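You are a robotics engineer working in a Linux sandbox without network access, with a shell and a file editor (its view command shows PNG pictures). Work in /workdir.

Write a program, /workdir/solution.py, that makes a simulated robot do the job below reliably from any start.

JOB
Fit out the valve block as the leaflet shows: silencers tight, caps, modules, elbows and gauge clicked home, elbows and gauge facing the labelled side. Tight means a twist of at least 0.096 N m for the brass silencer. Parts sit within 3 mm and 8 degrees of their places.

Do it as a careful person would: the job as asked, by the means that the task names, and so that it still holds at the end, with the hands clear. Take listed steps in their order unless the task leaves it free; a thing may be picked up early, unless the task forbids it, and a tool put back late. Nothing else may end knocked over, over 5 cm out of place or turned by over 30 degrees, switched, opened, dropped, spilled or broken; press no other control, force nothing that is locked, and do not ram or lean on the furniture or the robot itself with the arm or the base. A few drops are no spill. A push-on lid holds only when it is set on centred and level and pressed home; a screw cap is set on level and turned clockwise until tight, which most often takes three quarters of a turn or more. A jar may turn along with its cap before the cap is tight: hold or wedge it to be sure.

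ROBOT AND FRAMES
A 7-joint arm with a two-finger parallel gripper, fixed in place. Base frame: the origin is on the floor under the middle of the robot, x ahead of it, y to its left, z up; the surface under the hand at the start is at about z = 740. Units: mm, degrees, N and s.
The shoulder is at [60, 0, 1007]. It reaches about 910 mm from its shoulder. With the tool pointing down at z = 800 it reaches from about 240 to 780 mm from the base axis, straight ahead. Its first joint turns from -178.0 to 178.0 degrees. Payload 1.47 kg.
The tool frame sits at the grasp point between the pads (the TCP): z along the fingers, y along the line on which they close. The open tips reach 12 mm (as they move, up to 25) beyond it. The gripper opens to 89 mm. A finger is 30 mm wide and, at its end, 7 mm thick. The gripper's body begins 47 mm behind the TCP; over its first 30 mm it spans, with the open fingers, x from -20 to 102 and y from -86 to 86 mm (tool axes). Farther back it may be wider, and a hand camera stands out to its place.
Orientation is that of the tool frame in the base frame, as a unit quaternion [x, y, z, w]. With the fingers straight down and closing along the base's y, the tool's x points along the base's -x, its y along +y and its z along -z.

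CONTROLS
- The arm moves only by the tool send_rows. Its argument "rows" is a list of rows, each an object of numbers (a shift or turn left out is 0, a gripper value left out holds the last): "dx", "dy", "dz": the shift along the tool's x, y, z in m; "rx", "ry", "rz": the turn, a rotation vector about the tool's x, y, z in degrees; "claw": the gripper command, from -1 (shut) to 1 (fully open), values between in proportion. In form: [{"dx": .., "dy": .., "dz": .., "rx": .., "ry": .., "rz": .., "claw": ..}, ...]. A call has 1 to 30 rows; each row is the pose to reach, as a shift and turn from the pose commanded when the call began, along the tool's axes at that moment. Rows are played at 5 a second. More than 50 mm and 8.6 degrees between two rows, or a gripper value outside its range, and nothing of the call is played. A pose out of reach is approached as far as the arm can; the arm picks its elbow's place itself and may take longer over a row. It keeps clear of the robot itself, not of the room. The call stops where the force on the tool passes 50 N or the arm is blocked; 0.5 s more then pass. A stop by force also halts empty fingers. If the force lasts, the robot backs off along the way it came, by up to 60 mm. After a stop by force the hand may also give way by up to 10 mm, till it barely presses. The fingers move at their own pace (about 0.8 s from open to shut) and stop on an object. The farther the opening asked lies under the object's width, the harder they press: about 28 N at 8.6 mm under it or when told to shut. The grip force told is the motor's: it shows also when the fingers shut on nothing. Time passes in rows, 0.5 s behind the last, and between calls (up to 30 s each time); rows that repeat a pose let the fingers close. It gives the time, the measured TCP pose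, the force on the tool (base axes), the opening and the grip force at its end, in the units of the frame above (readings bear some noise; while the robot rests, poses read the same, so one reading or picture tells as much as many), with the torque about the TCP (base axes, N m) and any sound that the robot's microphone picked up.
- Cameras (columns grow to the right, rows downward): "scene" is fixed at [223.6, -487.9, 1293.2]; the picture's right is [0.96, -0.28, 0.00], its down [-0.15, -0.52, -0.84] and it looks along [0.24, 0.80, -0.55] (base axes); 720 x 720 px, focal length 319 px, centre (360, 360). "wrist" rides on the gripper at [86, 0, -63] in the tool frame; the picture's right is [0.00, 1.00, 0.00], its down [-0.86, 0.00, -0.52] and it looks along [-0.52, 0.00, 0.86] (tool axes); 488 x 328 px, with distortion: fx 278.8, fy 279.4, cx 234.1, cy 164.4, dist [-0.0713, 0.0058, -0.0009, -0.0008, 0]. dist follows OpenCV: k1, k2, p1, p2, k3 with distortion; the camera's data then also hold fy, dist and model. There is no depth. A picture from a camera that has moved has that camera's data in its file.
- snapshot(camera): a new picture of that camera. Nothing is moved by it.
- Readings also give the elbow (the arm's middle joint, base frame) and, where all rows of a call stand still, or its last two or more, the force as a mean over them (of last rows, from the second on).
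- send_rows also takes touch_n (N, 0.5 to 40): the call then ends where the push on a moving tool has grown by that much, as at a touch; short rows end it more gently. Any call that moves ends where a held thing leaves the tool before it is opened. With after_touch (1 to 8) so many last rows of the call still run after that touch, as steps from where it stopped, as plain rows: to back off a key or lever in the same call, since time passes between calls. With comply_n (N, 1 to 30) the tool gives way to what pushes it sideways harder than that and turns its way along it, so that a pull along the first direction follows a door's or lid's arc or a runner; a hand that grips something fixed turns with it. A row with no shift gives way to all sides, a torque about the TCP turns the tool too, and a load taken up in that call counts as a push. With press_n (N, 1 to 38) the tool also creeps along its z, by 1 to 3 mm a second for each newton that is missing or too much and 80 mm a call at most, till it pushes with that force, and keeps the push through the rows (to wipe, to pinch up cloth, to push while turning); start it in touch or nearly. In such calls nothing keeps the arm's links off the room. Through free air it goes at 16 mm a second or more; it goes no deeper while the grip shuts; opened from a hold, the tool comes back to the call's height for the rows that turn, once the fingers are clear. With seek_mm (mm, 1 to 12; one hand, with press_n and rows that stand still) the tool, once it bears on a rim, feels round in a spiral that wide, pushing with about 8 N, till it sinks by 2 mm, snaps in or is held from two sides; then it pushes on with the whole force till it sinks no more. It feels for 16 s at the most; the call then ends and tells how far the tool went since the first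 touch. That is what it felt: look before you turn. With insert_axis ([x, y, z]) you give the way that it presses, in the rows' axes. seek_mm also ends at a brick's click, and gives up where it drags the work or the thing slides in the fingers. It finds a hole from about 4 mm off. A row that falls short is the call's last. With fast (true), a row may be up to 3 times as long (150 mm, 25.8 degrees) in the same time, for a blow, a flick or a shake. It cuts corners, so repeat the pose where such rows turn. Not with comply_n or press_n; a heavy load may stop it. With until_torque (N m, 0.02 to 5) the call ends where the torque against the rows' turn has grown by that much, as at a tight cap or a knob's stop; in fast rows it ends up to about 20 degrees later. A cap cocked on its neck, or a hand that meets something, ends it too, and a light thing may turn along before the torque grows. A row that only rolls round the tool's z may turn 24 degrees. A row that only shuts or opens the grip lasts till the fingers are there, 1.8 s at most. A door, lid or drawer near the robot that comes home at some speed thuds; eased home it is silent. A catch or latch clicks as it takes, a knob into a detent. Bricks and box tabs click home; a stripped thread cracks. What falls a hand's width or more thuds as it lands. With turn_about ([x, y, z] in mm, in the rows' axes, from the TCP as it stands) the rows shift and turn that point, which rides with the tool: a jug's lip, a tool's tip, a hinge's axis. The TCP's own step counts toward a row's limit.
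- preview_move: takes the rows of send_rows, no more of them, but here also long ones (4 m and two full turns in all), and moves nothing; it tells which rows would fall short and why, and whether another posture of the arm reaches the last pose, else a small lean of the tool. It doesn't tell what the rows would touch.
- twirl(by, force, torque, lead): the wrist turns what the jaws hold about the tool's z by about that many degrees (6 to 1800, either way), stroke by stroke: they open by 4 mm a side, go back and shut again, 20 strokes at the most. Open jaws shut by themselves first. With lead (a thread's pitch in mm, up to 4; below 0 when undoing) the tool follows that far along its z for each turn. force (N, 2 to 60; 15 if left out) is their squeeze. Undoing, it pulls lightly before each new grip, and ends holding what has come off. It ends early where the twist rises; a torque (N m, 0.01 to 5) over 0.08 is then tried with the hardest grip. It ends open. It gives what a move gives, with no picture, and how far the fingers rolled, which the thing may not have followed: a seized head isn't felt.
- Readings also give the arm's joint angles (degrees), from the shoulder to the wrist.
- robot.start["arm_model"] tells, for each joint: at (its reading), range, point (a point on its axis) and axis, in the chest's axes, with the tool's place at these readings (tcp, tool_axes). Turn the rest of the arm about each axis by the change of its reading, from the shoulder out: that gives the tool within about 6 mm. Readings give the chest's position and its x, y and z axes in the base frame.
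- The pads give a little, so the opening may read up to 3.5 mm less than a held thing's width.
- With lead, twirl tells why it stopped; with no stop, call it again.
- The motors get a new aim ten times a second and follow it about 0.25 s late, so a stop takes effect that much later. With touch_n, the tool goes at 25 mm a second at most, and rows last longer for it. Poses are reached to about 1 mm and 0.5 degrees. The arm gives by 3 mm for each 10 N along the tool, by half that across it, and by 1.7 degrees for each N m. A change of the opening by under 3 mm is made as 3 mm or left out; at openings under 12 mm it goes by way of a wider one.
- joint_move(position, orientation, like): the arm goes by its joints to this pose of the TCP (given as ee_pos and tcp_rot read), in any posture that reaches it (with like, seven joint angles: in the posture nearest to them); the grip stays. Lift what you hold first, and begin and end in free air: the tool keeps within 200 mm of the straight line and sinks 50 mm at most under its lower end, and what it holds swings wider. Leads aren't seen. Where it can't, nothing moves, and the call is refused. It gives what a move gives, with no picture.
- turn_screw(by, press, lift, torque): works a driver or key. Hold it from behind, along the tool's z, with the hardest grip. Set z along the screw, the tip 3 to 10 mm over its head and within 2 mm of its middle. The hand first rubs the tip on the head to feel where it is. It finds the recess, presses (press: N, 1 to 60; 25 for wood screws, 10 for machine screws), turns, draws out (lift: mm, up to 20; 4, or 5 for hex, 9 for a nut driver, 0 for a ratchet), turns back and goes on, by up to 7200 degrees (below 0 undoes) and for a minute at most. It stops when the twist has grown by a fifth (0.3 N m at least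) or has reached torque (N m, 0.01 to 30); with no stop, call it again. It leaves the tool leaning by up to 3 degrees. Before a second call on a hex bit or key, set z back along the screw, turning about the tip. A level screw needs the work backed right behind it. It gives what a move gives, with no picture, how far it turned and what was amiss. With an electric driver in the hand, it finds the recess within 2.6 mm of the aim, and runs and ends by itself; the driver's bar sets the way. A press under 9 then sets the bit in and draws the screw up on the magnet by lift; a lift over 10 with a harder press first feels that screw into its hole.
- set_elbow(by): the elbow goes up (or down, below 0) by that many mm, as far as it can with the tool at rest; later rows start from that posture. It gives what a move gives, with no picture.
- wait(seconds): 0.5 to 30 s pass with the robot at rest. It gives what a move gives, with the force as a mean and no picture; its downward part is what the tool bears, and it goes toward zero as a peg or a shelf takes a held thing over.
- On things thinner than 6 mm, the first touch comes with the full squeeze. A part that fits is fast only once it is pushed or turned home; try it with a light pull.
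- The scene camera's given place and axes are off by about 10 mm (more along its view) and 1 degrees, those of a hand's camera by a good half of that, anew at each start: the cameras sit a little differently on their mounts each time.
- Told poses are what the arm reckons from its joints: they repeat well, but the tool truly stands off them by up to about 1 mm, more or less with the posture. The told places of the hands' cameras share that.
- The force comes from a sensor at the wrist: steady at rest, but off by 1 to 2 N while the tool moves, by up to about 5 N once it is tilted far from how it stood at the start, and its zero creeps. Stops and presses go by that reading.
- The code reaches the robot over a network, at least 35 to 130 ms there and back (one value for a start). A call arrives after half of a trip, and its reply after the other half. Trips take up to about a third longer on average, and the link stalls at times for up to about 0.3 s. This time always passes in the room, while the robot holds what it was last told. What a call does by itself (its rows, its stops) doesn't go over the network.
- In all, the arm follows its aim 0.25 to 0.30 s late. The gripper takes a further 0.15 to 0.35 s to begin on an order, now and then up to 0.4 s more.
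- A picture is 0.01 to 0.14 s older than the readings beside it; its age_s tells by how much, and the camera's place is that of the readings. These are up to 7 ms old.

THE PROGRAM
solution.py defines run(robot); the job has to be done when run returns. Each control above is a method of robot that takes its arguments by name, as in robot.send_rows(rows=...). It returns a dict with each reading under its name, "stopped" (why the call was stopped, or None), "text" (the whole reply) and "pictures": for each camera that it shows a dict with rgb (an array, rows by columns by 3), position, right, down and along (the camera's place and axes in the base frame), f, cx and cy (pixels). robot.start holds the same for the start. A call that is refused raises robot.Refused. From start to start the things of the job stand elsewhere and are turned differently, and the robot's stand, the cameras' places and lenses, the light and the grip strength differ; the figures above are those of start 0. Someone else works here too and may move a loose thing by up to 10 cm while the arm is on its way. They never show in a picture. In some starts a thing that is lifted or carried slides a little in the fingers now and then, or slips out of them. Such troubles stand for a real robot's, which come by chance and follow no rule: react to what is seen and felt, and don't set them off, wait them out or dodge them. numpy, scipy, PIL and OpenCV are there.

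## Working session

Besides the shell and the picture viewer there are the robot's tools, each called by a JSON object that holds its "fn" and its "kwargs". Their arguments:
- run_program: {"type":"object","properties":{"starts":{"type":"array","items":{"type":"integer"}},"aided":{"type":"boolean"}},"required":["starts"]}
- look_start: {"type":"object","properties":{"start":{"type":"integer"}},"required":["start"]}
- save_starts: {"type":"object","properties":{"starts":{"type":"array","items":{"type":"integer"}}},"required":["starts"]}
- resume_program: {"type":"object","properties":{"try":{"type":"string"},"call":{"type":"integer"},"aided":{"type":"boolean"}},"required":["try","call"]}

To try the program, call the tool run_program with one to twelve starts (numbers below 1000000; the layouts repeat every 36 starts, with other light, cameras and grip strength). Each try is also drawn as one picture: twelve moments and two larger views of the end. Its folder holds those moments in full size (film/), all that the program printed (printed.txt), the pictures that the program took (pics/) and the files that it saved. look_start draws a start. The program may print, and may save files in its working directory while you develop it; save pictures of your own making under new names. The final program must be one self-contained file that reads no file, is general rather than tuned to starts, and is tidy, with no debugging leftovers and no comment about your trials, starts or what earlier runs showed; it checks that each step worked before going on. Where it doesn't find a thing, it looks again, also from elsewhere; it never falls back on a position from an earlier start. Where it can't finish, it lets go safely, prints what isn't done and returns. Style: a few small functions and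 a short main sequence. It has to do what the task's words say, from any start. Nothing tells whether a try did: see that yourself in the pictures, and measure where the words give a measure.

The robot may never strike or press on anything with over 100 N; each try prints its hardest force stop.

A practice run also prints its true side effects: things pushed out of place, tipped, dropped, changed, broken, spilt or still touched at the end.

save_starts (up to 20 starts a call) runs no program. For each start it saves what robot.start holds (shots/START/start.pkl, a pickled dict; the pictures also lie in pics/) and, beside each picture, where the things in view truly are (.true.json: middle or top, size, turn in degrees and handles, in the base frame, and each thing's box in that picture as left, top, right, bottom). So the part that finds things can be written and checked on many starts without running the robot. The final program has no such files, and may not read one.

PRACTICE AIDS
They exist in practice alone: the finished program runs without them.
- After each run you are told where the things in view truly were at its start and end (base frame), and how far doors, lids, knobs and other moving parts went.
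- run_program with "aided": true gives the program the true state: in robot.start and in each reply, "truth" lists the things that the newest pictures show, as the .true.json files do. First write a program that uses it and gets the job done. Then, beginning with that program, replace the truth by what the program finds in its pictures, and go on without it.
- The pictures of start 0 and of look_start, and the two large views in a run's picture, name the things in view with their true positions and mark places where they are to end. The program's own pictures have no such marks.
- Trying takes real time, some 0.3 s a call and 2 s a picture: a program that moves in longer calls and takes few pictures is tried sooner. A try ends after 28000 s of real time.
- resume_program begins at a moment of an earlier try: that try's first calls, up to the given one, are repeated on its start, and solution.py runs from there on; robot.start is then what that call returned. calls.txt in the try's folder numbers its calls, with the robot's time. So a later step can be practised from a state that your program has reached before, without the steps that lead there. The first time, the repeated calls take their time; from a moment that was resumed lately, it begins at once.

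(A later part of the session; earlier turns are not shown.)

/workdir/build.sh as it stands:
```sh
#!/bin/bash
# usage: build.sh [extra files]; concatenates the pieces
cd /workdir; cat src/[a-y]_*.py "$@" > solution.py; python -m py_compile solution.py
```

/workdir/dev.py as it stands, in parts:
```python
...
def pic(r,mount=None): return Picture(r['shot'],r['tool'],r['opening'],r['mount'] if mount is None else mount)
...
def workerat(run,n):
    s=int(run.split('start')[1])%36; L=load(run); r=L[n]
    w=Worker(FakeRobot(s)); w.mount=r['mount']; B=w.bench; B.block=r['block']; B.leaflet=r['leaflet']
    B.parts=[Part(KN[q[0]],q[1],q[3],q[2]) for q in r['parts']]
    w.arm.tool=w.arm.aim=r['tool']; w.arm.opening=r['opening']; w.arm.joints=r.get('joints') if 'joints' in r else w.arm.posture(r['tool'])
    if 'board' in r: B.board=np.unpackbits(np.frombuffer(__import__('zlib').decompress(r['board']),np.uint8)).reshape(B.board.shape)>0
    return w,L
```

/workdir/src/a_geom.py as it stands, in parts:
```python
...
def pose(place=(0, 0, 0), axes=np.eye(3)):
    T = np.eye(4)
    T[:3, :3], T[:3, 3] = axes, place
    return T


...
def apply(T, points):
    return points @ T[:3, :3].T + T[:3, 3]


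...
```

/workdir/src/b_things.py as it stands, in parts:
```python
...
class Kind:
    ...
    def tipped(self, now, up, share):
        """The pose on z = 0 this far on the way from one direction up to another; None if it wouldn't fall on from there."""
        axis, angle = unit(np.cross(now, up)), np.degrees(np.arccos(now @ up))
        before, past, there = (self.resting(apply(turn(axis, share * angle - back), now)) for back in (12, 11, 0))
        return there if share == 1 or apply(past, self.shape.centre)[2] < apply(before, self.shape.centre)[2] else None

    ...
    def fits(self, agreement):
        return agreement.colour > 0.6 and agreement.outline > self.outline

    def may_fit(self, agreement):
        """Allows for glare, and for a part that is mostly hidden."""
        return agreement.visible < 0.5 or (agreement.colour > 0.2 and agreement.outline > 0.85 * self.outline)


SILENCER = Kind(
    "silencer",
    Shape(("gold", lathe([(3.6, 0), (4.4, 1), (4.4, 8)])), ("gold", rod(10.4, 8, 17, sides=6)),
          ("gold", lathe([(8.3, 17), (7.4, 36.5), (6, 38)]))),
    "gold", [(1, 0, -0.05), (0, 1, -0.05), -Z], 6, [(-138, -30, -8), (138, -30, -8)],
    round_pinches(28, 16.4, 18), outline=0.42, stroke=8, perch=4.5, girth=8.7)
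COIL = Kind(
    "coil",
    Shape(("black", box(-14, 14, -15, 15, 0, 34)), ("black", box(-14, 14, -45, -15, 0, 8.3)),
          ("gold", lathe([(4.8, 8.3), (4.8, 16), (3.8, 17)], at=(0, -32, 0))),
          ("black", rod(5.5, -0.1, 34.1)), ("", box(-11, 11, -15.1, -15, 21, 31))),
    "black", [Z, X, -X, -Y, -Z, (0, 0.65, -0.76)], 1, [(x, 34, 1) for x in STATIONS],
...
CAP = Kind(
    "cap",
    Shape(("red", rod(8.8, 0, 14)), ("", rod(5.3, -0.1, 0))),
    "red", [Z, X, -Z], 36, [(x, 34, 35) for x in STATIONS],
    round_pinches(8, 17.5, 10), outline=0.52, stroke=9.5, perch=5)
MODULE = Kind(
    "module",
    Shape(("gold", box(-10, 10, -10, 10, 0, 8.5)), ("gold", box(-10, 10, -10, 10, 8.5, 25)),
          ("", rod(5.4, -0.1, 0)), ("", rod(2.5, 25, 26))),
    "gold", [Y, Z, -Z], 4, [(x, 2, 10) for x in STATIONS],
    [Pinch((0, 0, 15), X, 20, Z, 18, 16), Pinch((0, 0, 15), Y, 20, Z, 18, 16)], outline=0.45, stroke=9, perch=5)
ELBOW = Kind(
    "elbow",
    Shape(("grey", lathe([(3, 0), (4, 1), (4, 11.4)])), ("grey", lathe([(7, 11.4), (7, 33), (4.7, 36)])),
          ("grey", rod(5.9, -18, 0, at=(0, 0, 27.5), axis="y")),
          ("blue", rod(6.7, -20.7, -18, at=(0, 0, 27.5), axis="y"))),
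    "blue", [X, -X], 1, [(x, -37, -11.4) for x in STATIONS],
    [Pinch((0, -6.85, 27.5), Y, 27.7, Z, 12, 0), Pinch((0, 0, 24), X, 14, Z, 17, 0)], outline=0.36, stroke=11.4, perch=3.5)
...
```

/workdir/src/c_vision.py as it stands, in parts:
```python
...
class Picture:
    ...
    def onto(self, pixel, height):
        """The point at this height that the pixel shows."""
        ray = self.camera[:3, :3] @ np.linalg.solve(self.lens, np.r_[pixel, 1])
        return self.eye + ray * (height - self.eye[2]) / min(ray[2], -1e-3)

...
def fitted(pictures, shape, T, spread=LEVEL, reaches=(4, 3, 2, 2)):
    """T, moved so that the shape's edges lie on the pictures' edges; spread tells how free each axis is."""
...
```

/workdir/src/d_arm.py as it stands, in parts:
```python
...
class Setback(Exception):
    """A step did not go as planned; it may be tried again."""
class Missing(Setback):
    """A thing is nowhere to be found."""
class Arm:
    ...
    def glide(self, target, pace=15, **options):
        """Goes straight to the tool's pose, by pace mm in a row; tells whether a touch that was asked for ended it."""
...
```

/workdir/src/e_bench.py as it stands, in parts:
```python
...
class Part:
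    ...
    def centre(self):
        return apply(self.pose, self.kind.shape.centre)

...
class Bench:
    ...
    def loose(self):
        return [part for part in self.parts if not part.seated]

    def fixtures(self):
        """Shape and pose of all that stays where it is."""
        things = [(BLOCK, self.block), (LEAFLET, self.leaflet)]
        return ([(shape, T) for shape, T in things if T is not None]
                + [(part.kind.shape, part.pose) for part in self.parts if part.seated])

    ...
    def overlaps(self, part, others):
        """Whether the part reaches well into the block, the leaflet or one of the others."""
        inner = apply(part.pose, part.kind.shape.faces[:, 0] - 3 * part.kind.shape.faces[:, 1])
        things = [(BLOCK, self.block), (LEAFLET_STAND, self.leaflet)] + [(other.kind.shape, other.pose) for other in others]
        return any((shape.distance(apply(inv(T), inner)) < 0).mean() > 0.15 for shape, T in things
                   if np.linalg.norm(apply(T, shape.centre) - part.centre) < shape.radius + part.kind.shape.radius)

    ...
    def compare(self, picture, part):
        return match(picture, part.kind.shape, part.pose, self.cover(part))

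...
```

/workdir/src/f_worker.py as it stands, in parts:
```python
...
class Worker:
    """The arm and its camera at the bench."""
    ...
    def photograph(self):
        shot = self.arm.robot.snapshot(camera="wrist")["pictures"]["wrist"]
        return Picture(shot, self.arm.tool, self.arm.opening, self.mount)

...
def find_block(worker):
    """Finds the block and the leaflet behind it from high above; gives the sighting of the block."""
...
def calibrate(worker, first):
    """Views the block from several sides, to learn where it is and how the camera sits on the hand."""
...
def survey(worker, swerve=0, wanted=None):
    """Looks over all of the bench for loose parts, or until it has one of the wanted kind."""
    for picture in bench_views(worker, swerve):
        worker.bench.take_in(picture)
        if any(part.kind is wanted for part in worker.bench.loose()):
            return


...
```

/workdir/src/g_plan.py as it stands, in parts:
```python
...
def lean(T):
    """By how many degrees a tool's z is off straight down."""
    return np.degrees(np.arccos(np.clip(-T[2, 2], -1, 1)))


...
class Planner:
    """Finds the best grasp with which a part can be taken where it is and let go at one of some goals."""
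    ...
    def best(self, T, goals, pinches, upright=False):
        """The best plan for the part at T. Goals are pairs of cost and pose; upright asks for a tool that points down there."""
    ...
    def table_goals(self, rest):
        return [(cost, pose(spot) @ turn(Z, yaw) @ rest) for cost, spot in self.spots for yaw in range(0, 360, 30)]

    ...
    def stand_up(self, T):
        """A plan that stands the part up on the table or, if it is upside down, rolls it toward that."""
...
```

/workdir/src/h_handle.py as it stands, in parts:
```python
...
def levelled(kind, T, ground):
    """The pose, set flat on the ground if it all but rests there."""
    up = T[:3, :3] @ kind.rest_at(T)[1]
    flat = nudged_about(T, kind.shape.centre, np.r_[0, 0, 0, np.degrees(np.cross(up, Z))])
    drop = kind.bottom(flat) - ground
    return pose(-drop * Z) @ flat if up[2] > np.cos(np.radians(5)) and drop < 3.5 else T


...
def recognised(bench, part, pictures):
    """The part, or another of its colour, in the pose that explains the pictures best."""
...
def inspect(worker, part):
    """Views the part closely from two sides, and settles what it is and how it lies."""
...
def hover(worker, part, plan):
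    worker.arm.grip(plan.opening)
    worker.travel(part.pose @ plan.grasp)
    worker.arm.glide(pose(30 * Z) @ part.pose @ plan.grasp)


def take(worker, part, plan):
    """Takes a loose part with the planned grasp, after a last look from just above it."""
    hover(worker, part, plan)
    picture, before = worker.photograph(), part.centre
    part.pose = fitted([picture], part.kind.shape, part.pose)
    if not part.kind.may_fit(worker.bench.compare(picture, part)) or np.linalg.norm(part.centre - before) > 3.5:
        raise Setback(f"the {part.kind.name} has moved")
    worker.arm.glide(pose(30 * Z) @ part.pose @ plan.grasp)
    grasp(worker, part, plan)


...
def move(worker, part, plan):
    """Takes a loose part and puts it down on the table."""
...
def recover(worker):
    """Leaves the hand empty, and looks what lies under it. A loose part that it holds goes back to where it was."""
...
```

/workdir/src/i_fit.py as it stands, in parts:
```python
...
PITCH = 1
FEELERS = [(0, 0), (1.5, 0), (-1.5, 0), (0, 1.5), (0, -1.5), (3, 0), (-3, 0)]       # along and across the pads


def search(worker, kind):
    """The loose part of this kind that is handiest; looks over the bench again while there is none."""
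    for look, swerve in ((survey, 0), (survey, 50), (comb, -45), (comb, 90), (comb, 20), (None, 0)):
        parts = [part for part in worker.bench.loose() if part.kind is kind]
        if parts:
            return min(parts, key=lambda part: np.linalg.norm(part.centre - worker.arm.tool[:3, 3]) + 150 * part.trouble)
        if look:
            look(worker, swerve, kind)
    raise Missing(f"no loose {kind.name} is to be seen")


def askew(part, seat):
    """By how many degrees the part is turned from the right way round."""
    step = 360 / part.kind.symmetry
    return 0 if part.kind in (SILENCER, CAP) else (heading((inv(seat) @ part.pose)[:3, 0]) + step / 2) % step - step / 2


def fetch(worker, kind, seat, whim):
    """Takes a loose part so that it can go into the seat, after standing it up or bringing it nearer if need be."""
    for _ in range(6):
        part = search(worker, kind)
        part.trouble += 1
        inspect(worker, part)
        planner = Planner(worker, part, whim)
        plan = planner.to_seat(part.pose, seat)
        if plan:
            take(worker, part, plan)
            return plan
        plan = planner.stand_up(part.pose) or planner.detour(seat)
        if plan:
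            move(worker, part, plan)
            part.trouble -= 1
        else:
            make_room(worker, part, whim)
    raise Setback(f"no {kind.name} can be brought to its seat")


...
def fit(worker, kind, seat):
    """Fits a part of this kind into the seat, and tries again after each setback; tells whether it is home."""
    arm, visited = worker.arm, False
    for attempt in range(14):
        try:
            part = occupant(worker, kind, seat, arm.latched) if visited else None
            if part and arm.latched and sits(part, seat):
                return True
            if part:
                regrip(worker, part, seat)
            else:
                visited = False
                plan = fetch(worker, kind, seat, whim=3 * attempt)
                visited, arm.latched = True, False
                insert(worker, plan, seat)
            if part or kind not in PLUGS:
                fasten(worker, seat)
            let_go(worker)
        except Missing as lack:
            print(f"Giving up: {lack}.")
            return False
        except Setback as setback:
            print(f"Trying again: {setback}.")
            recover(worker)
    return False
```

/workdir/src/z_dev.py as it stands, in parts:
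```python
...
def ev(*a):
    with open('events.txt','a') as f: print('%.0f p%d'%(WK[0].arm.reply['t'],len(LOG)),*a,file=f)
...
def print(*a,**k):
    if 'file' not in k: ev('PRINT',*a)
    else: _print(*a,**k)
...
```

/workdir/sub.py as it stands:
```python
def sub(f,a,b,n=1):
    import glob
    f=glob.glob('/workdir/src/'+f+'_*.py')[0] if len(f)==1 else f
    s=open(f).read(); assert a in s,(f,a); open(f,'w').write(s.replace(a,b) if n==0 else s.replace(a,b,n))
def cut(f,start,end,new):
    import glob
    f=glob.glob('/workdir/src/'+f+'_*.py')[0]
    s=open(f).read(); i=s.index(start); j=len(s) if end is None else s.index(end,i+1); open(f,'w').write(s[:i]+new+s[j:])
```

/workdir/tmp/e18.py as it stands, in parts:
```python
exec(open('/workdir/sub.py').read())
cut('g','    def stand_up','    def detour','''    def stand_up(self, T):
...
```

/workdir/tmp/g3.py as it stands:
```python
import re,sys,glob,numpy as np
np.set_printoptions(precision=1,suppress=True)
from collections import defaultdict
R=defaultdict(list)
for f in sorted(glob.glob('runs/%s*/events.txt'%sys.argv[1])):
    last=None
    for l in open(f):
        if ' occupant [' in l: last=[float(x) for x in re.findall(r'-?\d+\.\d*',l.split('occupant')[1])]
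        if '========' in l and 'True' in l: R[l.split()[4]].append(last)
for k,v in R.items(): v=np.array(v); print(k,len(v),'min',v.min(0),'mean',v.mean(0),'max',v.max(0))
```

```bash
cd /workdir && for s in 37 38 41 44; do echo $s; awk '/fit ======== elbow/{buf=""} {buf=buf"\n"$0} END{print buf}' runs/019_start$s/events.txt | grep -E "inspect gauge|check_grip|does not|hover|occupant|lower True" | cut -c1-120 | tail -11; done
```

```text
37
8692 p693 occupant None
8742 p700 inspect gauge [ 578.4 -233.3  749.7] up [ 0.6  -0.03  0.8 ] yaw 34
8756 p700 hover cost 21 w20.0 open 34 sure 1 lean 27 10 goal [134.   32.   -7.9] [0. 0. 0.]
8810 p705 occupant None
8828 p707 inspect gauge [ 563.  -286.6  749.9] up [-0.  1. -0.] yaw 175
8836 p707 hover cost 34 w40.0 open 54 sure 1 lean 50 40 goal [134.   32.   -7.9] [-0. -0. 15.]
8848 p709 check_grip [0. 0. 0.] [0. 0. 0.]
8873 p709 lower True [133.   32.6  -9.4] [ 0.  -0.1 14.8] w40.0
8894 p711 occupant [0.66 0.27 0.39] [ 0.6 -0.5 14.8]
8902 p711 hover cost 0 w40.0 open 54 sure 1 lean 0 0 goal [134.   32.  -11.4] [-0.  0.  0.]
8935 p713 occupant [ 0.83  0.48 -0.7 ] [ 1.2 -0.5  0.2]
38
4724 p453 check_grip [0. 0. 0.] [0. 0. 0.]
4780 p453 PRINT Trying again: the gauge does not go in.
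4790 p453 lower True [ 408.1 -163.7  -24.4] [ 54.2 -88.5 -88.3] w39.3
4829 p457 occupant None
4847 p459 inspect gauge [ 290.1 -531.2  749.7] up [-0.  1.  0.] yaw 162
4856 p459 hover cost 21 w40.0 open 54 sure 1 lean 50 40 goal [134.   32.   -7.9] [0. 0. 0.]
4868 p461 check_grip [0. 0. 0.] [0. 0. 0.]
4873 p461 lower True [134.3  32.4  -9.2] [-0.  0.  0.] w40.0
4892 p463 occupant [1.65 0.47 0.6 ] [ 0.8 -2.2  0.2]
4900 p463 hover cost 0 w40.0 open 54 sure 1 lean 0 0 goal [134.   32.  -11.4] [0. 0. 0.]
4929 p465 occupant [ 1.42  0.88 -0.79] [ 0.8 -2.4 -0.2]
41
5387 p446 hover cost 20 w40.0 open 54 sure 1 lean 60 30 goal [134.   32.   -7.9] [0. 0. 0.]
5399 p448 check_grip [0. 0. 0.] [0. 0. 0.]
5448 p448 PRINT Trying again: the gauge does not go in.
5496 p452 occupant None
5514 p454 inspect gauge [623.9 -15.8 749.9] up [ 0.  1. -0.] yaw -30
5528 p454 hover cost 21 w40.0 open 54 sure 1 lean 60 30 goal [134.   32.   -7.9] [0. 0. 0.]
5540 p456 check_grip [0. 0. 0.] [0. 0. 0.]
5545 p456 lower True [133.8  32.4  -9. ] [ 0.   0.  -0.1] w40.0
5565 p458 occupant [-0.51  1.42  0.44] [ 1.2  0.7 -0.2]
5572 p458 hover cost 0 w40.0 open 54 sure 1 lean 0 0 goal [134.   32.  -11.4] [ 0. -0. -0.]
5603 p460 occupant [-0.23  0.74 -0.39] [ 0.8  0.2 -0.2]
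44
3907 p352 inspect gauge [ 640.4 -292.2  760.6] up [-0.96  0.02 -0.28] yaw 97
3921 p352 hover cost 42 w20.0 open 34 sure 1 lean 11 29 goal [ 260.2 -102.2  -31.8] [ 51.1  51.1 -79. ]
3930 p354 check_grip [0. 0. 0.] [0. 0. 0.]
3933 p354 lower True [ 260.6 -101.5  -32.2] [ 51.4  51.3 -78.9] w19.8
3955 p356 inspect gauge [ 508.  -361.1  755. ] up [-0.96  0.    0.27] yaw -179
3971 p356 hover cost 25 w20.0 open 34 sure 1 lean 44 30 goal [134.   32.   -7.9] [0. 0. 0.]
3984 p358 check_grip [0. 0. 0.] [0. 0. 0.]
4000 p358 lower True [135.5  32.3  -9.5] [ 0.   0.2 -0. ] w19.8
4019 p360 occupant [0.73 0.23 0.27] [ 0.6 -0.7 -0.1]
4027 p360 hover cost 0 w40.0 open 54 sure 1 lean 0 0 goal [134.   32.  -11.4] [-0.  0.  0.]
4061 p362 occupant [-0.21  0.72 -0.94] [ 0.7  0.6 -0.4]
```

```bash
cd /workdir && cat > tmp/e19.py <<'EOF'
exec(open('/workdir/sub.py').read())
sub('b','"blue", [X, -X], 1','"blue", [X, -X, -Z], 1')
sub('e','inner)) < 0).mean()','inner)) < -0.8).mean()')
sub('h','''    picture, before = worker.photograph(), part.centre
    part.pose = fitted([picture], part.kind.shape, part.pose)
    if not part.kind.may_fit(worker.bench.compare(picture, part)) or np.linalg.norm(part.centre - before) > 3.5:
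        raise Setback(f"the {part.kind.name} has moved")
''','''    bench, picture = worker.bench, worker.photograph()
    seen = replace(part, pose=fitted([picture], part.kind.shape, part.pose))
    if np.linalg.norm(seen.centre - part.centre) < 3.5 and part.kind.may_fit(bench.compare(picture, replace(part))):
        part.pose = seen.pose
    elif not part.kind.fits(bench.compare(picture, part)):
        raise Setback(f"the {part.kind.name} has moved")
''')
cut('h','    bench, picture = worker.bench, worker.photograph()','    worker.arm.glide(pose(30 * Z) @ part.pose @ plan.grasp)\n    grasp','''    kind, picture, before = part.kind, worker.photograph(), part.pose
    part.pose = fitted([picture], kind.shape, before)
    close = np.linalg.norm(part.centre - apply(before, kind.shape.centre)) < 3.5
    if not close:                                   # a flat view says little about the distance
        part.pose = before
    if not (kind.may_fit if close else kind.fits)(worker.bench.compare(picture, part)):
        raise Setback(f"the {kind.name} has moved")
''')
cut('i','def search','def askew','''def search(worker, kind, looks):
    """The loose part of this kind that is handiest or lies on the block; takes the next of the looks while there is none."""
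    def effort(part):
        on_block = part.centre[2] > worker.bench.block[2, 3]
        return np.linalg.norm(part.centre - worker.arm.tool[:3, 3]) + 150 * part.trouble - 300 * on_block

    while not (parts := [part for part in worker.bench.loose() if part.kind is kind]):
        look, swerve = next(looks, (None, 0))
        if look is None:
            raise Missing(f"no loose {kind.name} is to be seen")
        look(worker, swerve, kind)
    return min(parts, key=effort)


''')
sub('i','''# along and across the pads
''','''# along and across the pads
LOOKS = [(survey, 0), (survey, 50), (comb, -45), (survey, -20), (comb, 90), (survey, 25), (comb, 10), (survey, -70), (survey, 0)]
''')
sub('i','def fetch(worker, kind, seat, whim):','def fetch(worker, kind, seat, looks, whim):')
sub('i','search(worker, kind)\n','search(worker, kind, looks)\n')
sub('i','fetch(worker, kind, seat, whim=3 * attempt)','fetch(worker, kind, seat, looks, whim=3 * attempt)')
sub('i','''    arm, visited = worker.arm, False
    for attempt in range(14):''','''    arm, looks, visited = worker.arm, iter(LOOKS), False
    for attempt in range(18):''')
EOF
python3 tmp/e19.py; cat > src/z_roll.py <<'EOF'


# ---- DEV roll
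def roll(w,part,ups):
    try:
        inspect(w,part); P=Planner(w,part); now=part.pose[2,:3]; k=part.kind
        for up in ups:
            for share in (1,.83):
                rest=k.tipped(now,up,share); plan=rest is not None and P.best(part.pose,P.table_goals(rest),k.pinches)
                if plan: ev('ROLL',k.name,up,share); move(w,part,plan); return
        ev('NOROLL',k.name)
    except Setback as e: ev('ROLLFAIL',e); recover(w)
def scenario(robot):
    w=Worker(robot); calibrate(w,find_block(w)); survey(w); B=w.bench
    near=lambda k:sorted([q for q in B.loose() if q.kind is k],key=lambda q:abs(np.linalg.norm(q.centre[:2])-500))
    for n,q in enumerate(near(CAP)):
        if n<2: roll(w,q,[X,Y,-X,-Y])
        else: q.trouble=6
        if n<1 and q in B.parts: roll(w,q,[-Z])
    for n,q in enumerate(near(ELBOW)):
        if n<1: roll(w,q,[-Z])
        else: q.trouble=6
    for k,c in ((SILENCER,1),(COIL,1),(CAP,2),(MODULE,1),(ELBOW,1)):
        for place in k.seats[:c]: fit(w,k,B.block@pose(place))
def run(robot):
    try: scenario(robot)
    except Exception: ev(traceback.format_exc())
EOF
cat > tmp/c30.py <<'EOF'
exec(open('/workdir/dev.py').read())
for run,n in (('019_start40',721),('019_start45',301),('019_start37',606),('019_start37',413)):
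    w,L=workerat(run,n); B=w.bench; ps=[pic(L[n]),pic(L[n+1])]; c=ps[0].onto(ps[0].lens[:2,2],750)
    part=min(B.loose(),key=lambda q:np.linalg.norm(q.centre-c)); B.parts.remove(part); part=recognised(B,part,ps); part.pose=levelled(part.kind,part.pose,B.table)
    print(run,part.kind.name,part.centre,part.pose[2,:3],[(round(m.colour,2),round(m.outline,2)) for m in (B.compare(p,part) for p in ps)],B.overlaps(part,B.parts)); B.parts.append(part)
    t=time.time(); a=Planner(w,part).stand_up(part.pose); print(a and 'up %.0f w%.0f lean %.0f/%.0f %s'%(a.cost,a.pinch.width,lean(part.pose@a.grasp),lean(a.goal@a.grasp),a.goal[2,:3]),'%.0fs'%(time.time()-t))
EOF
python3 tmp/c30.py | sed 's/np.float64//g'; python3 tmp/c14.py 2>&1 | tail -5 | cut -c1-200
```

```text
019_start40 elbow [534.9  126.71 757.75] [ 0.  0. -1.] [((0.76), (0.6)), ((0.67), (0.41))] False
up 16 w28 lean 0/59 [ 0.86  0.   -0.51] 3s
019_start45 elbow [276.71 212.87 757.68] [ 0. -0. -1.] [((0.58), (0.35)), ((0.81), (0.47))] False
up 26 w28 lean 0/59 [ 0.86 -0.   -0.51] 5s
019_start37 elbow [ 325.72 -399.45  757.71] [ 0. -0. -1.] [((0.51), (0.45)), ((0.82), (0.43))] False
up 16 w28 lean 0/59 [ 0.86 -0.   -0.51] 3s
019_start37 module [ 494.72 -127.5   787.39] [-0.01  0.01  1.  ] [((0.99), (0.55)), ((0.99), (0.52))] False
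None 0s
```

```bash
cd /workdir && ./build.sh src/z_dev.py src/z_roll.py && python3 -c "import ast;ast.parse(open('solution.py').read())"
```

```text
(no output)
```

{"fn": "run_program", "kwargs": {"starts": [42,43,46,49,53]}}

```text
start 42: the program ran to its end; ended at 1218 s after 722 calls; force stops 0; side effects: none; picture: runs/020_start42/film.png
truly, at the start (base frame, mm): valve coil middle [392.0, 211.0, 757.0], turned -9.0 degrees; valve coil middle [541.0, 110.0, 757.0], turned 117.0 degrees; valve coil middle [294.0, 187.0, 757.0], turned -163.0 degrees; valve coil middle [543.0, 276.0, 757.0], turned 97.0 degrees; brass silencer middle [243.0, -203.0, 749.0], turned -65.0 degrees; brass silencer middle [297.0, -271.0, 749.0], turned -80.0 degrees; coil cap middle [367.0, -236.0, 747.0], turned -9.0 degrees; coil cap middle [360.0, 17.0, 747.0], turned -44.0 degrees; coil cap middle [303.0, 275.0, 747.0], turned -33.0 degrees; coil cap middle [292.0, -22.0, 747.0], turned -74.0 degrees; indicator module middle [292.0, 95.0, 750.0], turned -43.0 degrees; indicator module middle [217.0, 56.0, 750.0], turned 15.0 degrees; indicator module middle [509.0, 204.0, 750.0], turned 11.0 degrees; indicator module middle [560.0, -53.0, 750.0], turned -76.0 degrees; air elbow middle [524.0, -628.0, 747.0], turned -42.0 degrees; air elbow middle [551.0, -170.0, 747.0], turned 39.0 degrees
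truly, at the end (base frame, mm): valve coil middle [392.0, 211.0, 757.0], turned -9.0 degrees; valve coil middle [459.0, -122.0, 793.0], turned -90.0 degrees; valve coil middle [294.0, 187.0, 757.0], turned -163.0 degrees; valve coil middle [543.0, 276.0, 757.0], turned 97.0 degrees; brass silencer middle [243.0, -203.0, 749.0], turned -65.0 degrees; brass silencer middle [410.0, -62.0, 787.0], turned -179.0 degrees; coil cap middle [474.0, -174.0, 817.0], turned -16.0 degrees; coil cap middle [360.0, 17.0, 747.0], turned -44.0 degrees; coil cap middle [474.0, -122.0, 817.0], turned -15.0 degrees; coil cap middle [292.0, -22.0, 747.0], turned -74.0 degrees; indicator module middle [292.0, 95.0, 750.0], turned -43.0 degrees; indicator module middle [217.0, 56.0, 750.0], turned 15.0 degrees; indicator module middle [509.0, 204.0, 750.0], turned 11.0 degrees; indicator module middle [442.0, -122.0, 799.0], turned 90.0 degrees; air elbow middle [551.0, -170.0, 747.0], turned 39.0 degrees; air elbow middle [396.0, -122.0, 782.0], turned -91.0 degrees

start 43: the program ran to its end; ended at 1182 s after 697 calls; force stops 0; side effects: none; picture: runs/020_start43/film.png
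truly, at the start (base frame, mm): valve coil middle [595.0, 346.0, 757.0], turned 90.0 degrees; valve coil middle [558.0, 433.0, 757.0], turned 137.0 degrees; valve coil middle [543.0, 276.0, 757.0], turned -163.0 degrees; valve coil middle [604.0, -62.0, 757.0], turned 66.0 degrees; brass silencer middle [419.0, -166.0, 749.0], turned -1.0 degrees; brass silencer middle [322.0, -387.0, 749.0], turned 40.0 degrees; coil cap middle [280.0, 90.0, 747.0], turned 94.0 degrees; coil cap middle [389.0, -84.0, 747.0], turned -75.0 degrees; coil cap middle [630.0, 35.0, 747.0], turned -127.0 degrees; coil cap middle [560.0, 200.0, 747.0], turned -52.0 degrees; indicator module middle [496.0, 165.0, 750.0], turned 13.0 degrees; indicator module middle [322.0, -198.0, 750.0], turned 52.0 degrees; indicator module middle [377.0, -129.0, 750.0], turned 166.0 degrees; indicator module middle [393.0, -13.0, 750.0], turned -135.0 degrees; air elbow middle [294.0, -462.0, 747.0], turned -69.0 degrees; air elbow middle [647.0, -364.0, 747.0], turned 96.0 degrees
truly, at the end (base frame, mm): valve coil middle [595.0, 346.0, 757.0], turned 90.0 degrees; valve coil middle [558.0, 433.0, 757.0], turned 137.0 degrees; valve coil middle [543.0, 276.0, 757.0], turned -163.0 degrees; valve coil middle [509.0, -22.0, 793.0], turned -90.0 degrees; brass silencer middle [460.0, 38.0, 787.0], turned -60.0 degrees; brass silencer middle [322.0, -387.0, 749.0], turned 40.0 degrees; coil cap middle [280.0, 90.0, 747.0], turned 94.0 degrees; coil cap middle [524.0, -74.0, 817.0], turned -147.0 degrees; coil cap middle [630.0, 35.0, 747.0], turned -127.0 degrees; coil cap middle [524.0, -22.0, 817.0], turned -70.0 degrees; indicator module middle [496.0, 165.0, 750.0], turned 13.0 degrees; indicator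 module middle [322.0, -198.0, 750.0], turned 52.0 degrees; indicator module middle [377.0, -129.0, 750.0], turned 166.0 degrees; indicator module middle [492.0, -22.0, 799.0], turned 0.0 degrees; air elbow middle [294.0, -462.0, 747.0], turned -69.0 degrees; air elbow middle [647.0, -364.0, 747.0], turned 96.0 degrees

start 46: the program ran to its end; ended at 291 s after 169 calls; force stops 0; side effects: none; picture: runs/020_start46/film.png
truly, at the start (base frame, mm): valve coil middle [237.0, 627.0, 757.0], turned -77.0 degrees; valve coil middle [393.0, 549.0, 757.0], turned 87.0 degrees; valve coil middle [604.0, 424.0, 757.0], turned 51.0 degrees; valve coil middle [348.0, 335.0, 757.0], turned 36.0 degrees; brass silencer middle [391.0, 153.0, 749.0], turned -77.0 degrees; brass silencer middle [649.0, 222.0, 749.0], turned 160.0 degrees; coil cap middle [226.0, 333.0, 747.0], turned 118.0 degrees; coil cap middle [158.0, 606.0, 747.0], turned -91.0 degrees; coil cap middle [267.0, 455.0, 747.0], turned 69.0 degrees; coil cap middle [436.0, 291.0, 747.0], turned -66.0 degrees; indicator module middle [197.0, 503.0, 750.0], turned -25.0 degrees; indicator module middle [274.0, 371.0, 750.0], turned 2.0 degrees; indicator module middle [357.0, 256.0, 750.0], turned 31.0 degrees; indicator module middle [195.0, 418.0, 750.0], turned 87.0 degrees; air elbow middle [610.0, 11.0, 747.0], turned -49.0 degrees; air elbow middle [676.0, 360.0, 747.0], turned 150.0 degrees
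truly, at the end (base frame, mm): valve coil middle [237.0, 627.0, 757.0], turned -77.0 degrees; valve coil middle [393.0, 549.0, 757.0], turned 87.0 degrees; valve coil middle [604.0, 424.0, 757.0], turned 51.0 degrees; valve coil middle [348.0, 335.0, 757.0], turned 36.0 degrees; brass silencer middle [391.0, 153.0, 749.0], turned -77.0 degrees; brass silencer middle [649.0, 222.0, 749.0], turned 160.0 degrees; coil cap middle [226.0, 333.0, 747.0], turned 118.0 degrees; coil cap middle [158.0, 606.0, 747.0], turned -91.0 degrees; coil cap middle [267.0, 455.0, 747.0], turned 69.0 degrees; coil cap middle [495.0, 98.0, 747.0], turned -135.0 degrees; indicator module middle [197.0, 503.0, 750.0], turned -25.0 degrees; indicator module middle [274.0, 371.0, 750.0], turned 2.0 degrees; indicator module middle [357.0, 256.0, 750.0], turned 31.0 degrees; indicator module middle [195.0, 418.0, 750.0], turned 87.0 degrees; air elbow middle [610.0, 11.0, 747.0], turned -49.0 degrees; air elbow middle [676.0, 360.0, 747.0], turned 150.0 degrees

start 49: the program ran to its end; ended at 1261 s after 709 calls; force stops 0; side effects: none; picture: runs/020_start49/film.png
truly, at the start (base frame, mm): valve coil middle [347.0, 229.0, 757.0], turned -157.0 degrees; valve coil middle [489.0, 255.0, 757.0], turned 75.0 degrees; valve coil middle [413.0, 369.0, 757.0], turned -159.0 degrees; valve coil middle [322.0, -108.0, 757.0], turned -139.0 degrees; brass silencer middle [398.0, -349.0, 749.0], turned 4.0 degrees; brass silencer middle [567.0, -124.0, 749.0], turned 155.0 degrees; coil cap middle [633.0, 204.0, 747.0], turned -13.0 degrees; coil cap middle [622.0, 76.0, 747.0], turned 172.0 degrees; coil cap middle [406.0, 118.0, 747.0], turned 51.0 degrees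; coil cap middle [483.0, 402.0, 747.0], turned 180.0 degrees; indicator module middle [465.0, 160.0, 750.0], turned 122.0 degrees; indicator module middle [404.0, -149.0, 750.0], turned -93.0 degrees; indicator module middle [598.0, -23.0, 750.0], turned -16.0 degrees; indicator module middle [566.0, 242.0, 750.0], turned 165.0 degrees; air elbow middle [303.0, -201.0, 747.0], turned 134.0 degrees; air elbow middle [564.0, -188.0, 748.0], turned 8.0 degrees
truly, at the end (base frame, mm): valve coil middle [347.0, 229.0, 757.0], turned -157.0 degrees; valve coil middle [489.0, 255.0, 757.0], turned 75.0 degrees; valve coil middle [413.0, 369.0, 757.0], turned -159.0 degrees; valve coil middle [509.0, -22.0, 793.0], turned -90.0 degrees; brass silencer middle [460.0, 38.0, 787.0], turned -179.0 degrees; brass silencer middle [567.0, -124.0, 749.0], turned 155.0 degrees; coil cap middle [633.0, 204.0, 747.0], turned -13.0 degrees; coil cap middle [524.0, -22.0, 817.0], turned -12.0 degrees; coil cap middle [524.0, -74.0, 817.0], turned 74.0 degrees; coil cap middle [483.0, 402.0, 747.0], turned 180.0 degrees; indicator module middle [465.0, 160.0, 750.0], turned 122.0 degrees; indicator module middle [404.0, -149.0, 750.0], turned -93.0 degrees; indicator module middle [492.0, -23.0, 799.0], turned 90.0 degrees; indicator module middle [566.0, 242.0, 750.0], turned 165.0 degrees; air elbow middle [303.0, -201.0, 747.0], turned 134.0 degrees; air elbow middle [564.0, -188.0, 748.0], turned 8.0 degrees

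start 53: the program ran to its end; ended at 973 s after 587 calls; force stops 0; side effects: none; picture: runs/020_start53/film.png
truly, at the start (base frame, mm): valve coil middle [337.0, 655.0, 757.0], turned 42.0 degrees; valve coil middle [271.0, 706.0, 757.0], turned -35.0 degrees; valve coil middle [118.0, 544.0, 757.0], turned -106.0 degrees; valve coil middle [469.0, 519.0, 757.0], turned -148.0 degrees; brass silencer middle [783.0, 59.0, 749.0], turned -174.0 degrees; brass silencer middle [422.0, 478.0, 749.0], turned 85.0 degrees; coil cap middle [-11.0, 576.0, 747.0], turned -140.0 degrees; coil cap middle [194.0, 702.0, 747.0], turned 144.0 degrees; coil cap middle [282.0, 319.0, 747.0], turned -56.0 degrees; coil cap middle [320.0, 198.0, 747.0], turned 145.0 degrees; indicator module middle [51.0, 489.0, 750.0], turned 32.0 degrees; indicator module middle [50.0, 615.0, 750.0], turned -44.0 degrees; indicator module middle [94.0, 465.0, 750.0], turned 72.0 degrees; indicator module middle [164.0, 460.0, 750.0], turned 104.0 degrees; air elbow middle [678.0, 271.0, 747.0], turned -178.0 degrees; air elbow middle [438.0, 172.0, 747.0], turned -143.0 degrees
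truly, at the end (base frame, mm): valve coil middle [337.0, 655.0, 757.0], turned 42.0 degrees; valve coil middle [271.0, 706.0, 757.0], turned -35.0 degrees; valve coil middle [340.0, 450.0, 793.0], turned -45.0 degrees; valve coil middle [469.0, 519.0, 757.0], turned -148.0 degrees; brass silencer middle [783.0, 59.0, 749.0], turned -174.0 degrees; brass silencer middle [263.0, 458.0, 787.0], turned 111.0 degrees; coil cap middle [388.0, 424.0, 817.0], turned 95.0 degrees; coil cap middle [194.0, 702.0, 747.0], turned 144.0 degrees; coil cap middle [351.0, 461.0, 817.0], turned 8.0 degrees; coil cap middle [320.0, 198.0, 747.0], turned 145.0 degrees; indicator module middle [51.0, 489.0, 750.0], turned 32.0 degrees; indicator module middle [50.0, 615.0, 750.0], turned -44.0 degrees; indicator module middle [94.0, 465.0, 750.0], turned 72.0 degrees; indicator module middle [328.0, 438.0, 799.0], turned 45.0 degrees; air elbow middle [678.0, 271.0, 747.0], turned -178.0 degrees; air elbow middle [296.0, 406.0, 782.0], turned -46.0 degrees
```

```bash
cd /workdir; for d in runs/020_start*; do echo "== $d"; grep -E "ROLL|PRINT|fit =|inspect (cap|elbow)|Error|pop" $d/events.txt | sed -E 's/ p[0-9]+//; s/inspect //; s/ \[[^]]*\] up/ up/; s/ yaw.*//; s/fit ======== /=/; s/ +/ /g' | cut -d' ' -f2- | cut -c1-70 | tr '\n' '|'; echo; done
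```

```text
== runs/020_start42
cap up [-0. 0. 1.]|ROLL cap [-0. -1. -0.] 0.83|cap up [ 1. 0. -0.]|ROLL cap [-0. -0. -1.] 0.83|cap up [0. 0. 1.]|ROLL cap [1. 0. 0.] 0.83|ROLLFAIL the elbow is not where it was seen|=silencer True|=coil True|cap up [1. 0. 0.]|cap up [-0. 0. 1.]|=cap True|cap up [ 0. -0. -1.]|cap up [ 1. 0. -0.]|cap up [0. 0. 1.]|=cap True|=module True|elbow up [ 1. 0. -0.]|=elbow True|
== runs/020_start43
cap up [0. 0. 1.]|ROLL cap [1. 0. 0.] 0.83|cap up [ 1. -0. 0.]|NOROLL cap|cap up [-0. 0. 1.]|ROLL cap [1. 0. 0.] 0.83|elbow up [ 1. 0. -0.]|NOROLL elbow|=silencer True|=coil True|cap up [ 1. 0. -0.]|cap up [-0. 0. 1.]|=cap True|cap up [ 1. -0. 0.]|PRINT Trying again: the cap has moved.|cap up [ 1. -0. -0.]|cap up [0. 0. 1.]|=cap True|=module True|elbow up [ 1. 0. -0.]|elbow up [ 1. 0. -0.]|=elbow True|
== runs/020_start46
cap up [-0. 0. 1.]|ROLL cap [1. 0. 0.] 0.83|cap up [ 1. -0. -0.]|ROLL cap [-0. -0. -1.] 0.83|list.remove(x): x not in list|
== runs/020_start49
cap up [-0. 0. 1.]|ROLL cap [1. 0. 0.] 0.83|cap up [ 1. -0. -0.]|NOROLL cap|cap up [0. 0. 1.]|ROLL cap [1. 0. 0.] 0.83|elbow up [ 1. 0. -0.]|NOROLL elbow|=silencer True|=coil True|cap up [1. 0. 0.]|cap up [-0. 0. 1.]|=cap True|cap up [ 1. -0. -0.]|cap up [0. 0. 1.]|=cap True|=module True|elbow up [ 1. 0. -0.]|elbow up [ 1. 0. -0.]|=elbow True|
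== runs/020_start53
cap up [-0. 0. 1.]|ROLL cap [1. 0. 0.] 0.83|cap up [ 1. -0. 0.]|ROLL cap [-0. -0. -1.] 0.83|cap up [-0. 0. 1.]|ROLL cap [1. 0. 0.] 0.83|ROLLFAIL joint_move was refused: it found no way there; nothing moved|elbow up [ 1. 0. -0.]|NOROLL elbow|=silencer True|=coil True|cap up [-0. 0. 1.]|=cap True|cap up [-0. 0. 1.]|=cap True|=module True|elbow up [ 1. 0. -0.]|=elbow True|
```

```bash
cd /workdir && tail -12 runs/020_start46/events.txt | cut -c1-150; grep -n "parts.remove" src/*.py; grep -B4 -A6 REFUSED runs/020_start53/trace.txt | cut -c1-330 | head -14; grep -c REFUSED runs/01[89]*/trace.txt | tr '\n' ' '
```

```text
    if n<2: roll(w,q,[X,Y,-X,-Y])
            ~~~~^^^^^^^^^^^^^^^^^
  File "solution.py", line 1764, in roll
    inspect(w,part); P=Planner(w,part); now=part.pose[2,:3]; k=part.kind
    ~~~~~~~^^^^^^^^
  File "solution.py", line 1734, in g
    r=f(*a,**k); ev(name,after(r,b,*a,**k),*(['(%.0fs)'%(time.process_time()-t)] if name=='best' else [])); return r
  File "solution.py", line 1380, in inspect
    bench.parts.remove(part)
    ~~~~~~~~~~~~~~~~~~^^^^^^
ValueError: list.remove(x): x not in list

src/e_bench.py:147:            self.parts.remove(part)
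src/h_handle.py:40:    bench.parts.remove(part)
src/h_handle.py:150:        bench.parts.remove(part)
src/i_fit.py:119:    bench.parts.remove(part)
275.2 p33 travel send_rows {'n': 2, 'last': [-6.6, -0.0, -24.5, 0.0, 0.0, 0.0]} [-9.2, 560.5, 795.3] F [0.1, 0.0, 0.3] T [-0.01, 0.02, 0.01] w 17.6 28.2  
276.2 p33 travel joint_move {'dq': [-1, 0, 1, 0, -1, 0, 0]} [-5.3, 573.1, 832.1] F [0.0, 0.2, 0.3] T [-0.05, -0.01, -0.01] w 17.6 27.7  
278.9 p33 travel joint_move {'dq': [0, 0, 0, 0, 0, 0, 0]} [-18.4, 569.4, 793.0] F [-0.1, 0.1, -0.2] T [-0.02, -0.02, -0.01] w 17.6 28.0  
281.6 p33 travel joint_move {'dq': [0, 0, -1, 0, 1, 0, 0]} [-18.0, 568.9, 789.0] F [0.1, 0.1, -0.1] T [0.0, 0.01, -0.01] w 17.6 28.0  
REFUSED joint_move joint_move was refused: it found no way there; nothing moved {'position': [-32.66062142501096, 571.3894634022952, 832.134302232453], 'like': [118.23595551322468, 50.054190200488954, -0.37986938102386475, 77.30476445826325, -49.417780126680846, 88.12875985134542, 138.35345865267658], 'orientation': [0.875292568
285.2 p33 shift send_rows {'touch_n': 4, 'n': 13, 'last': [0.5, -10.3, 15.4, 0.0, 0.0, 0.0]} [-17.7, 569.2, 772.6] F [0.2, 0.1, 0.9] T [-0.02, 0.03, -0.01] w 17.6 27.9 stopped in row 13: the force on the tool changed by as much as was asked; the commanded pose now lies on the row's line, as far along as the tool got ["stopped in
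286.0 p33 shift send_rows {'n': 1, 'last': [0.0, -0.7, 1.1, 0.0, 0.0, 0.0]} [-17.8, 569.2, 772.6] F [0.2, -0.6, 2.6] T [-0.01, -0.02, 0.01] w 17.6 28.0  
286.8 p33 shift send_rows {'n': 1, 'last': [-0.1, -0.7, 1.1, 0.0, 0.0, 0.0]} [-17.8, 569.3, 772.5] F [0.5, -1.8, 6.1] T [-0.13, -0.07, -0.03] w 17.6 27.9  
287.6 p33 push send_rows {'n': 1, 'last': [0.2, 1.3, -2.2, 0.0, 0.0, 0.0]} [-17.8, 569.3, 772.6] F [0.5, 0.1, 1.1] T [0.0, 0.03, 0.0] w 17.6 27.8  
288.8 p33 let_go send_rows {'n': 1, 'last': [-0.4]} [-17.8, 569.3, 772.5] F [0.1, 0.1, 0.2] T [0.0, 0.03, -0.01] w 25.2 0.2  
290.0 p33 shift send_rows {'n': 3, 'last': [-1.0, 19.5, -29.1, 0.0, 0.0, 0.0]} [-17.6, 569.0, 807.2] F [0.3, 0.1, 0.0] T [-0.01, 0.04, -0.01] w 25.2 0.1  
runs/018_start10/trace.txt:0 runs/018_start11/trace.txt:0 runs/018_start12/trace.txt:0 runs/018_start13/trace.txt:0 runs/018_start14/trace.txt:0 runs/018_start15/trace.txt:0 runs/018_start16/trace.txt:0 runs/018_start17/trace.txt:2 runs/018_start6/trace.txt:0 runs/018_start7/trace.txt:0 runs/019_start18/trace.txt:0 runs/019_start19/trace.txt:0 runs/019_start36/trace.txt:0 runs/019_start37/trace.txt:0 runs/019_start38/trace.txt:2 runs/019_start39/trace.txt:0 runs/019_start40/trace.txt:0 runs/019_start41/trace.txt:0 runs/019_start44/trace.txt:0 runs/019_start45/trace.txt:0 
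```

```bash
cd /workdir && cat > tmp/e20.py <<'EOF'
exec(open('/workdir/sub.py').read())
sub('e','self.parts.remove(part)','self.forget(part)')
sub('h','bench.parts.remove(part)','bench.forget(part)',0)
sub('i','bench.parts.remove(part)','bench.forget(part)',0)
sub('e','''    def fixtures(self):''','''    def forget(self, part):
        self.parts = [other for other in self.parts if other is not part]

    def fixtures(self):''')
EOF
python3 tmp/e20.py; grep -B7 -A8 "heard: pop" runs/019_start36/events.txt | cut -c1-130; grep -B3 -A3 "heard: pop" runs/019_start36/trace.txt | cut -c1-200; python3 tmp/g3.py 020 | tail -8; grep -h "heard: snap" -A3 runs/020_start4[23]/trace.txt | grep -v '^--' | sed -E 's/.*\} \[[-0-9.]+, [-0-9.]+, ([0-9.]+)\] F \[[-0-9.]+, [-0-9.]+, ([-0-9.]+)\].*/\1\/\2/' | paste - - - -
```

```text
2048 p162 fit ======== cap True
2065 p164 inspect cap [164.5 601.1 746.2] up [-0.  0.  1.] yaw -89
2070 p164 hover cost 7 w17.5 open 32 sure 1 lean 0 0 goal [26. 34. 35.] [0. 0. 0.]
2075 p165 grasp [-407.8    2.3  -34.7] [ -0.   -0.1 -37.1] w17.6
2081 p166 check_grip [0. 0. 0.] [0. 0. 0.]
2085 p166 lower True [26.  34.2 38.7] [0.3 0.  0. ] w17.3
2093 p166 ['heard: snap']
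2095 p166 ['heard: pop']
2095 p166 push [ 7.7 36. ] False [26.3 34.4 33.7] [-0. -0.  0.] w17.3
2096 p166 ['heard: snap']
2112 p168 occupant [ 0.06 -0.27 -1.9 ] [ 1.4 -0.  -0. ]
2112 p168 fit ======== cap True
2130 p170 inspect cap [ 69.9 502.2 746.2] up [-0.  0.  1.] yaw -99
2134 p170 hover cost 7 w17.5 open 32 sure 1 lean 0 0 goal [78. 34. 35.] [0. 0. 0.]
2139 p171 grasp [-404.6 -134.5  -34.8] [ -0.   -0.  -51.2] w17.3
2146 p172 check_grip [0. 0. 0.] [0. 0. 0.]
2092.6 p166 shift send_rows {'n': 1, 'last': [-0.4, -0.2, 1.3, 0.0, 0.0, 0.0]} [495.6, 316.9, 834.9] F [1.2, 0.1, 9.5] T [-0.11, 0.16, -0.02] w 17.3 28.1  ['heard: snap']
2093.3 p166 shift send_rows {'n': 1, 'last': [-0.2, 0.0, 1.3, 0.0, 0.0, 0.0]} [495.6, 316.9, 834.9] F [1.5, 0.6, 11.4] T [-0.17, 0.21, -0.02] w 17.3 27.9  
2094.1 p166 shift send_rows {'n': 1, 'last': [-0.2, -0.0, 1.3, 0.0, 0.0, 0.0]} [495.6, 316.9, 834.9] F [0.6, 0.1, 13.2] T [-0.19, 0.21, -0.04] w 17.3 28.0  
2094.9 p166 push send_rows {'n': 1, 'last': [2.8, 0.8, -9.4, 0.0, 0.0, 0.0]} [495.4, 316.6, 835.0] F [-0.1, 0.1, 0.8] T [-0.01, -0.02, -0.04] w 17.3 27.8  ['heard: pop']
2096.1 p166 let_go send_rows {'n': 1, 'last': [-0.4]} [495.3, 316.6, 834.9] F [-0.3, 0.1, -0.3] T [-0.02, -0.04, -0.04] w 25.6 0.1  ['heard: snap']
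2097.3 p166 shift send_rows {'n': 3, 'last': [0.0, -0.0, -35.0, 0.0, 0.0, 0.0]} [495.3, 316.6, 869.5] F [0.2, 0.1, -0.6] T [-0.02, 0.04, -0.04] w 25.6 0.0  
2098.2 p166 travel send_rows {'n': 1, 'last': [0.0, -0.0, -8.7, 0.0, 0.0, 0.0]} [495.7, 317.2, 879.1] F [-0.1, -0.1, -0.7] T [0.0, 0.01, -0.04] w 25.6 0.1  
silencer 4 min [ 0.  -0.4 -0.4 -1.5  0.  -0.1] mean [ 0.1 -0.2  0.1 -1.1  0.2 31.6] max [ 0.4  0.   0.4 -0.9  0.4 60.4]
coil 4 min [ 0.2 -0.  -1.4 -1.5 -0.6 -0.6] mean [ 0.6  0.1 -1.3 -1.1 -0.4 -0.4] max [ 0.9  0.2 -1.1 -0.5 -0.2 -0.2]
cap 8 min [ -0.3  -0.   -1.9   1.   -0.4 -10.2] mean [-0.1  0.1 -1.5  1.7  0.4 -0.1] max [ 0.2  0.5 -0.8  2.5  1.1  3.2]
module 4 min [ 0.1 -0.1 -0.3 -0.6  0.1  0.1] mean [ 0.4  0.2 -0.1 -0.4  0.3  0.4] max [ 0.6  0.4  0.1 -0.3  0.7  0.8]
elbow 4 min [-0.1 -0.1 -0.2 -0.2 -0.2 -1.1] mean [ 0.1  0.   0.2 -0.   0.1 -0.5] max [0.3 0.2 0.3 0.3 0.2 0. ]
838.1/11.0	838.1/14.0	838.0/16.4	838.1/0.3
837.7/11.1	837.7/12.9	837.7/14.7	837.7/0.7
815.1/7.7	814.4/11.1	814.3/12.8	814.4/0.5
807.4/22.7	807.4/27.3	807.4/29.2	807.5/0.4
837.0/6.0	837.0/11.2	837.0/12.2	837.0/0.7
837.4/8.4	837.4/11.6	837.4/13.6	837.4/0.7
813.9/11.6	813.9/12.6	813.9/16.8	814.0/1.1
807.6/23.2	807.6/25.5	807.6/27.2	807.7/-0.1
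```

```bash
cd /workdir && ./build.sh && cat > tmp/lint.py <<'EOF'
import ast,re,builtins,collections
s=open('/workdir/solution.py').read(); t=ast.parse(s)
words=collections.Counter(re.findall(r'[A-Za-z_]\w*',s))
names=set()
for n in ast.walk(t):
    if isinstance(n,(ast.FunctionDef,ast.ClassDef)): names.add(n.name)
    if isinstance(n,ast.alias): names.add(n.asname or n.name)
    if isinstance(n,ast.Name) and isinstance(n.ctx,ast.Store): names.add(n.id)
    if isinstance(n,ast.Attribute) and isinstance(n.ctx,ast.Store): names.add(n.attr)
    if isinstance(n,ast.arg): names.add(n.arg)
print('once:',[n for n in names if words[n]<2])
print('undefined:',{n.id for n in ast.walk(t) if isinstance(n,ast.Name) and n.id not in names and not hasattr(builtins,n.id)})
for f in ast.walk(t):
    if isinstance(f,ast.FunctionDef):
        st={n.id for n in ast.walk(f) if isinstance(n,ast.Name) and isinstance(n.ctx,ast.Store)}|{a.arg for a in f.args.args}
        ld={n.id for n in ast.walk(f) if isinstance(n,ast.Name) and isinstance(n.ctx,ast.Load)}
        if st-ld-{'_','self'}: print('unused',f.name,st-ld)
L=s.split('\n'); print(len(L),'lines')
for i,l in enumerate(L):
    if len(l)>128: print(i+1,len(l),l.strip())
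EOF
python3 tmp/lint.py
```

```text
once: ['run', '__post_init__']
undefined: {'setback', 'refusal', 'lack'}
1684 lines
178 132 self.patch = np.array(list(itertools.product(np.linspace(-0.5, 0.5, 3) * breadth, [0], np.linspace(-0.5, 0.5, 9) * length)))
556 131 crossing = np.linalg.lstsq(np.vstack(across), np.concatenate([a @ p.eye for a, p in zip(across, pictures)]), rcond=None)[0]
628 131 rim = np.vstack([np.linspace((-200, 0, 0), (200, 0, 0), 40)] + [np.linspace((x, 0, 10), (x, 0, 200), 20) for x in (-210, 210)])
935 131 near = cv2.circle(np.zeros_like(seen), Relief.cells(picture.eye).tolist(), int(1.3 * (picture.eye[2] - self.table)), 1, -1)
974 135 found = [(agreement.evidence * (0.85 if part.kind.rest_at(part.pose)[0] else 1), agreement, part) for agreement, part in found]
1106 131 picture = worker.look(apply(bench.block, np.array([x, -10, 0])), heading(bench.block[:3, 1]) + swerve, slant, distance)
1122 132 yield worker.look(apply(block, np.array([x, y, -BLOCK_HEIGHT])), heading(block[:3, 1]) + swerve + side, slant, distance)
1214 135 return np.where((inside > 0.2) & ~blocked, 40 * (1 - inside), np.inf) + 0.1 * abs(PAD_OFFSETS[:, 0]) + 0.05 * PAD_OFFSETS[:, 2]
1259 130 ranked = sorted((costs[i] + extras[i], i, opening) for costs, opening in openings for i in np.argsort(costs + extras)[:4])
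1273 130 for approach in (Approach(self.part.kind.shape, pinch, roll, flip) for roll in range(0, 360, 5) for flip in (0, 180)):
1276 135 cost = first / 10 + (2 * last if upright else last / 10) + 15 * (not pinch.sure) + self.whim * self.chance.random()
1283 141 lowest = np.min([costs for costs, _ in openings], axis=0) + shortage(approach.room(goals[0][1], self.bare, approach.pinch.width))
1322 131 ups = [apply(turn(Z, yaw), rest[2, :3]) for rest in kind.rests for yaw in range(0, 360, max(60, 360 // kind.symmetry))]
1323 133 ups, pinches = sorted((up for up in ups if -0.5 < up @ now < 0.9), key=lambda up: -up[2]), pinches + straddles(self.part)
1386 130 if any(map(seen.kind.fits, agreements)) and all(map(seen.kind.may_fit, agreements)) and not bench.overlaps(seen, bench.parts):
1505 129 LOOKS = [(survey, 0), (survey, 50), (comb, -45), (survey, -20), (comb, 90), (survey, 25), (comb, 10), (survey, -70), (survey, 0)]
1617 133 tried = [seat @ pose(up * Z) @ turn(Z, yaw) for up in np.arange(0, kind.stroke, 3) for yaw in range(0, 360 // kind.symmetry, 12)]
```

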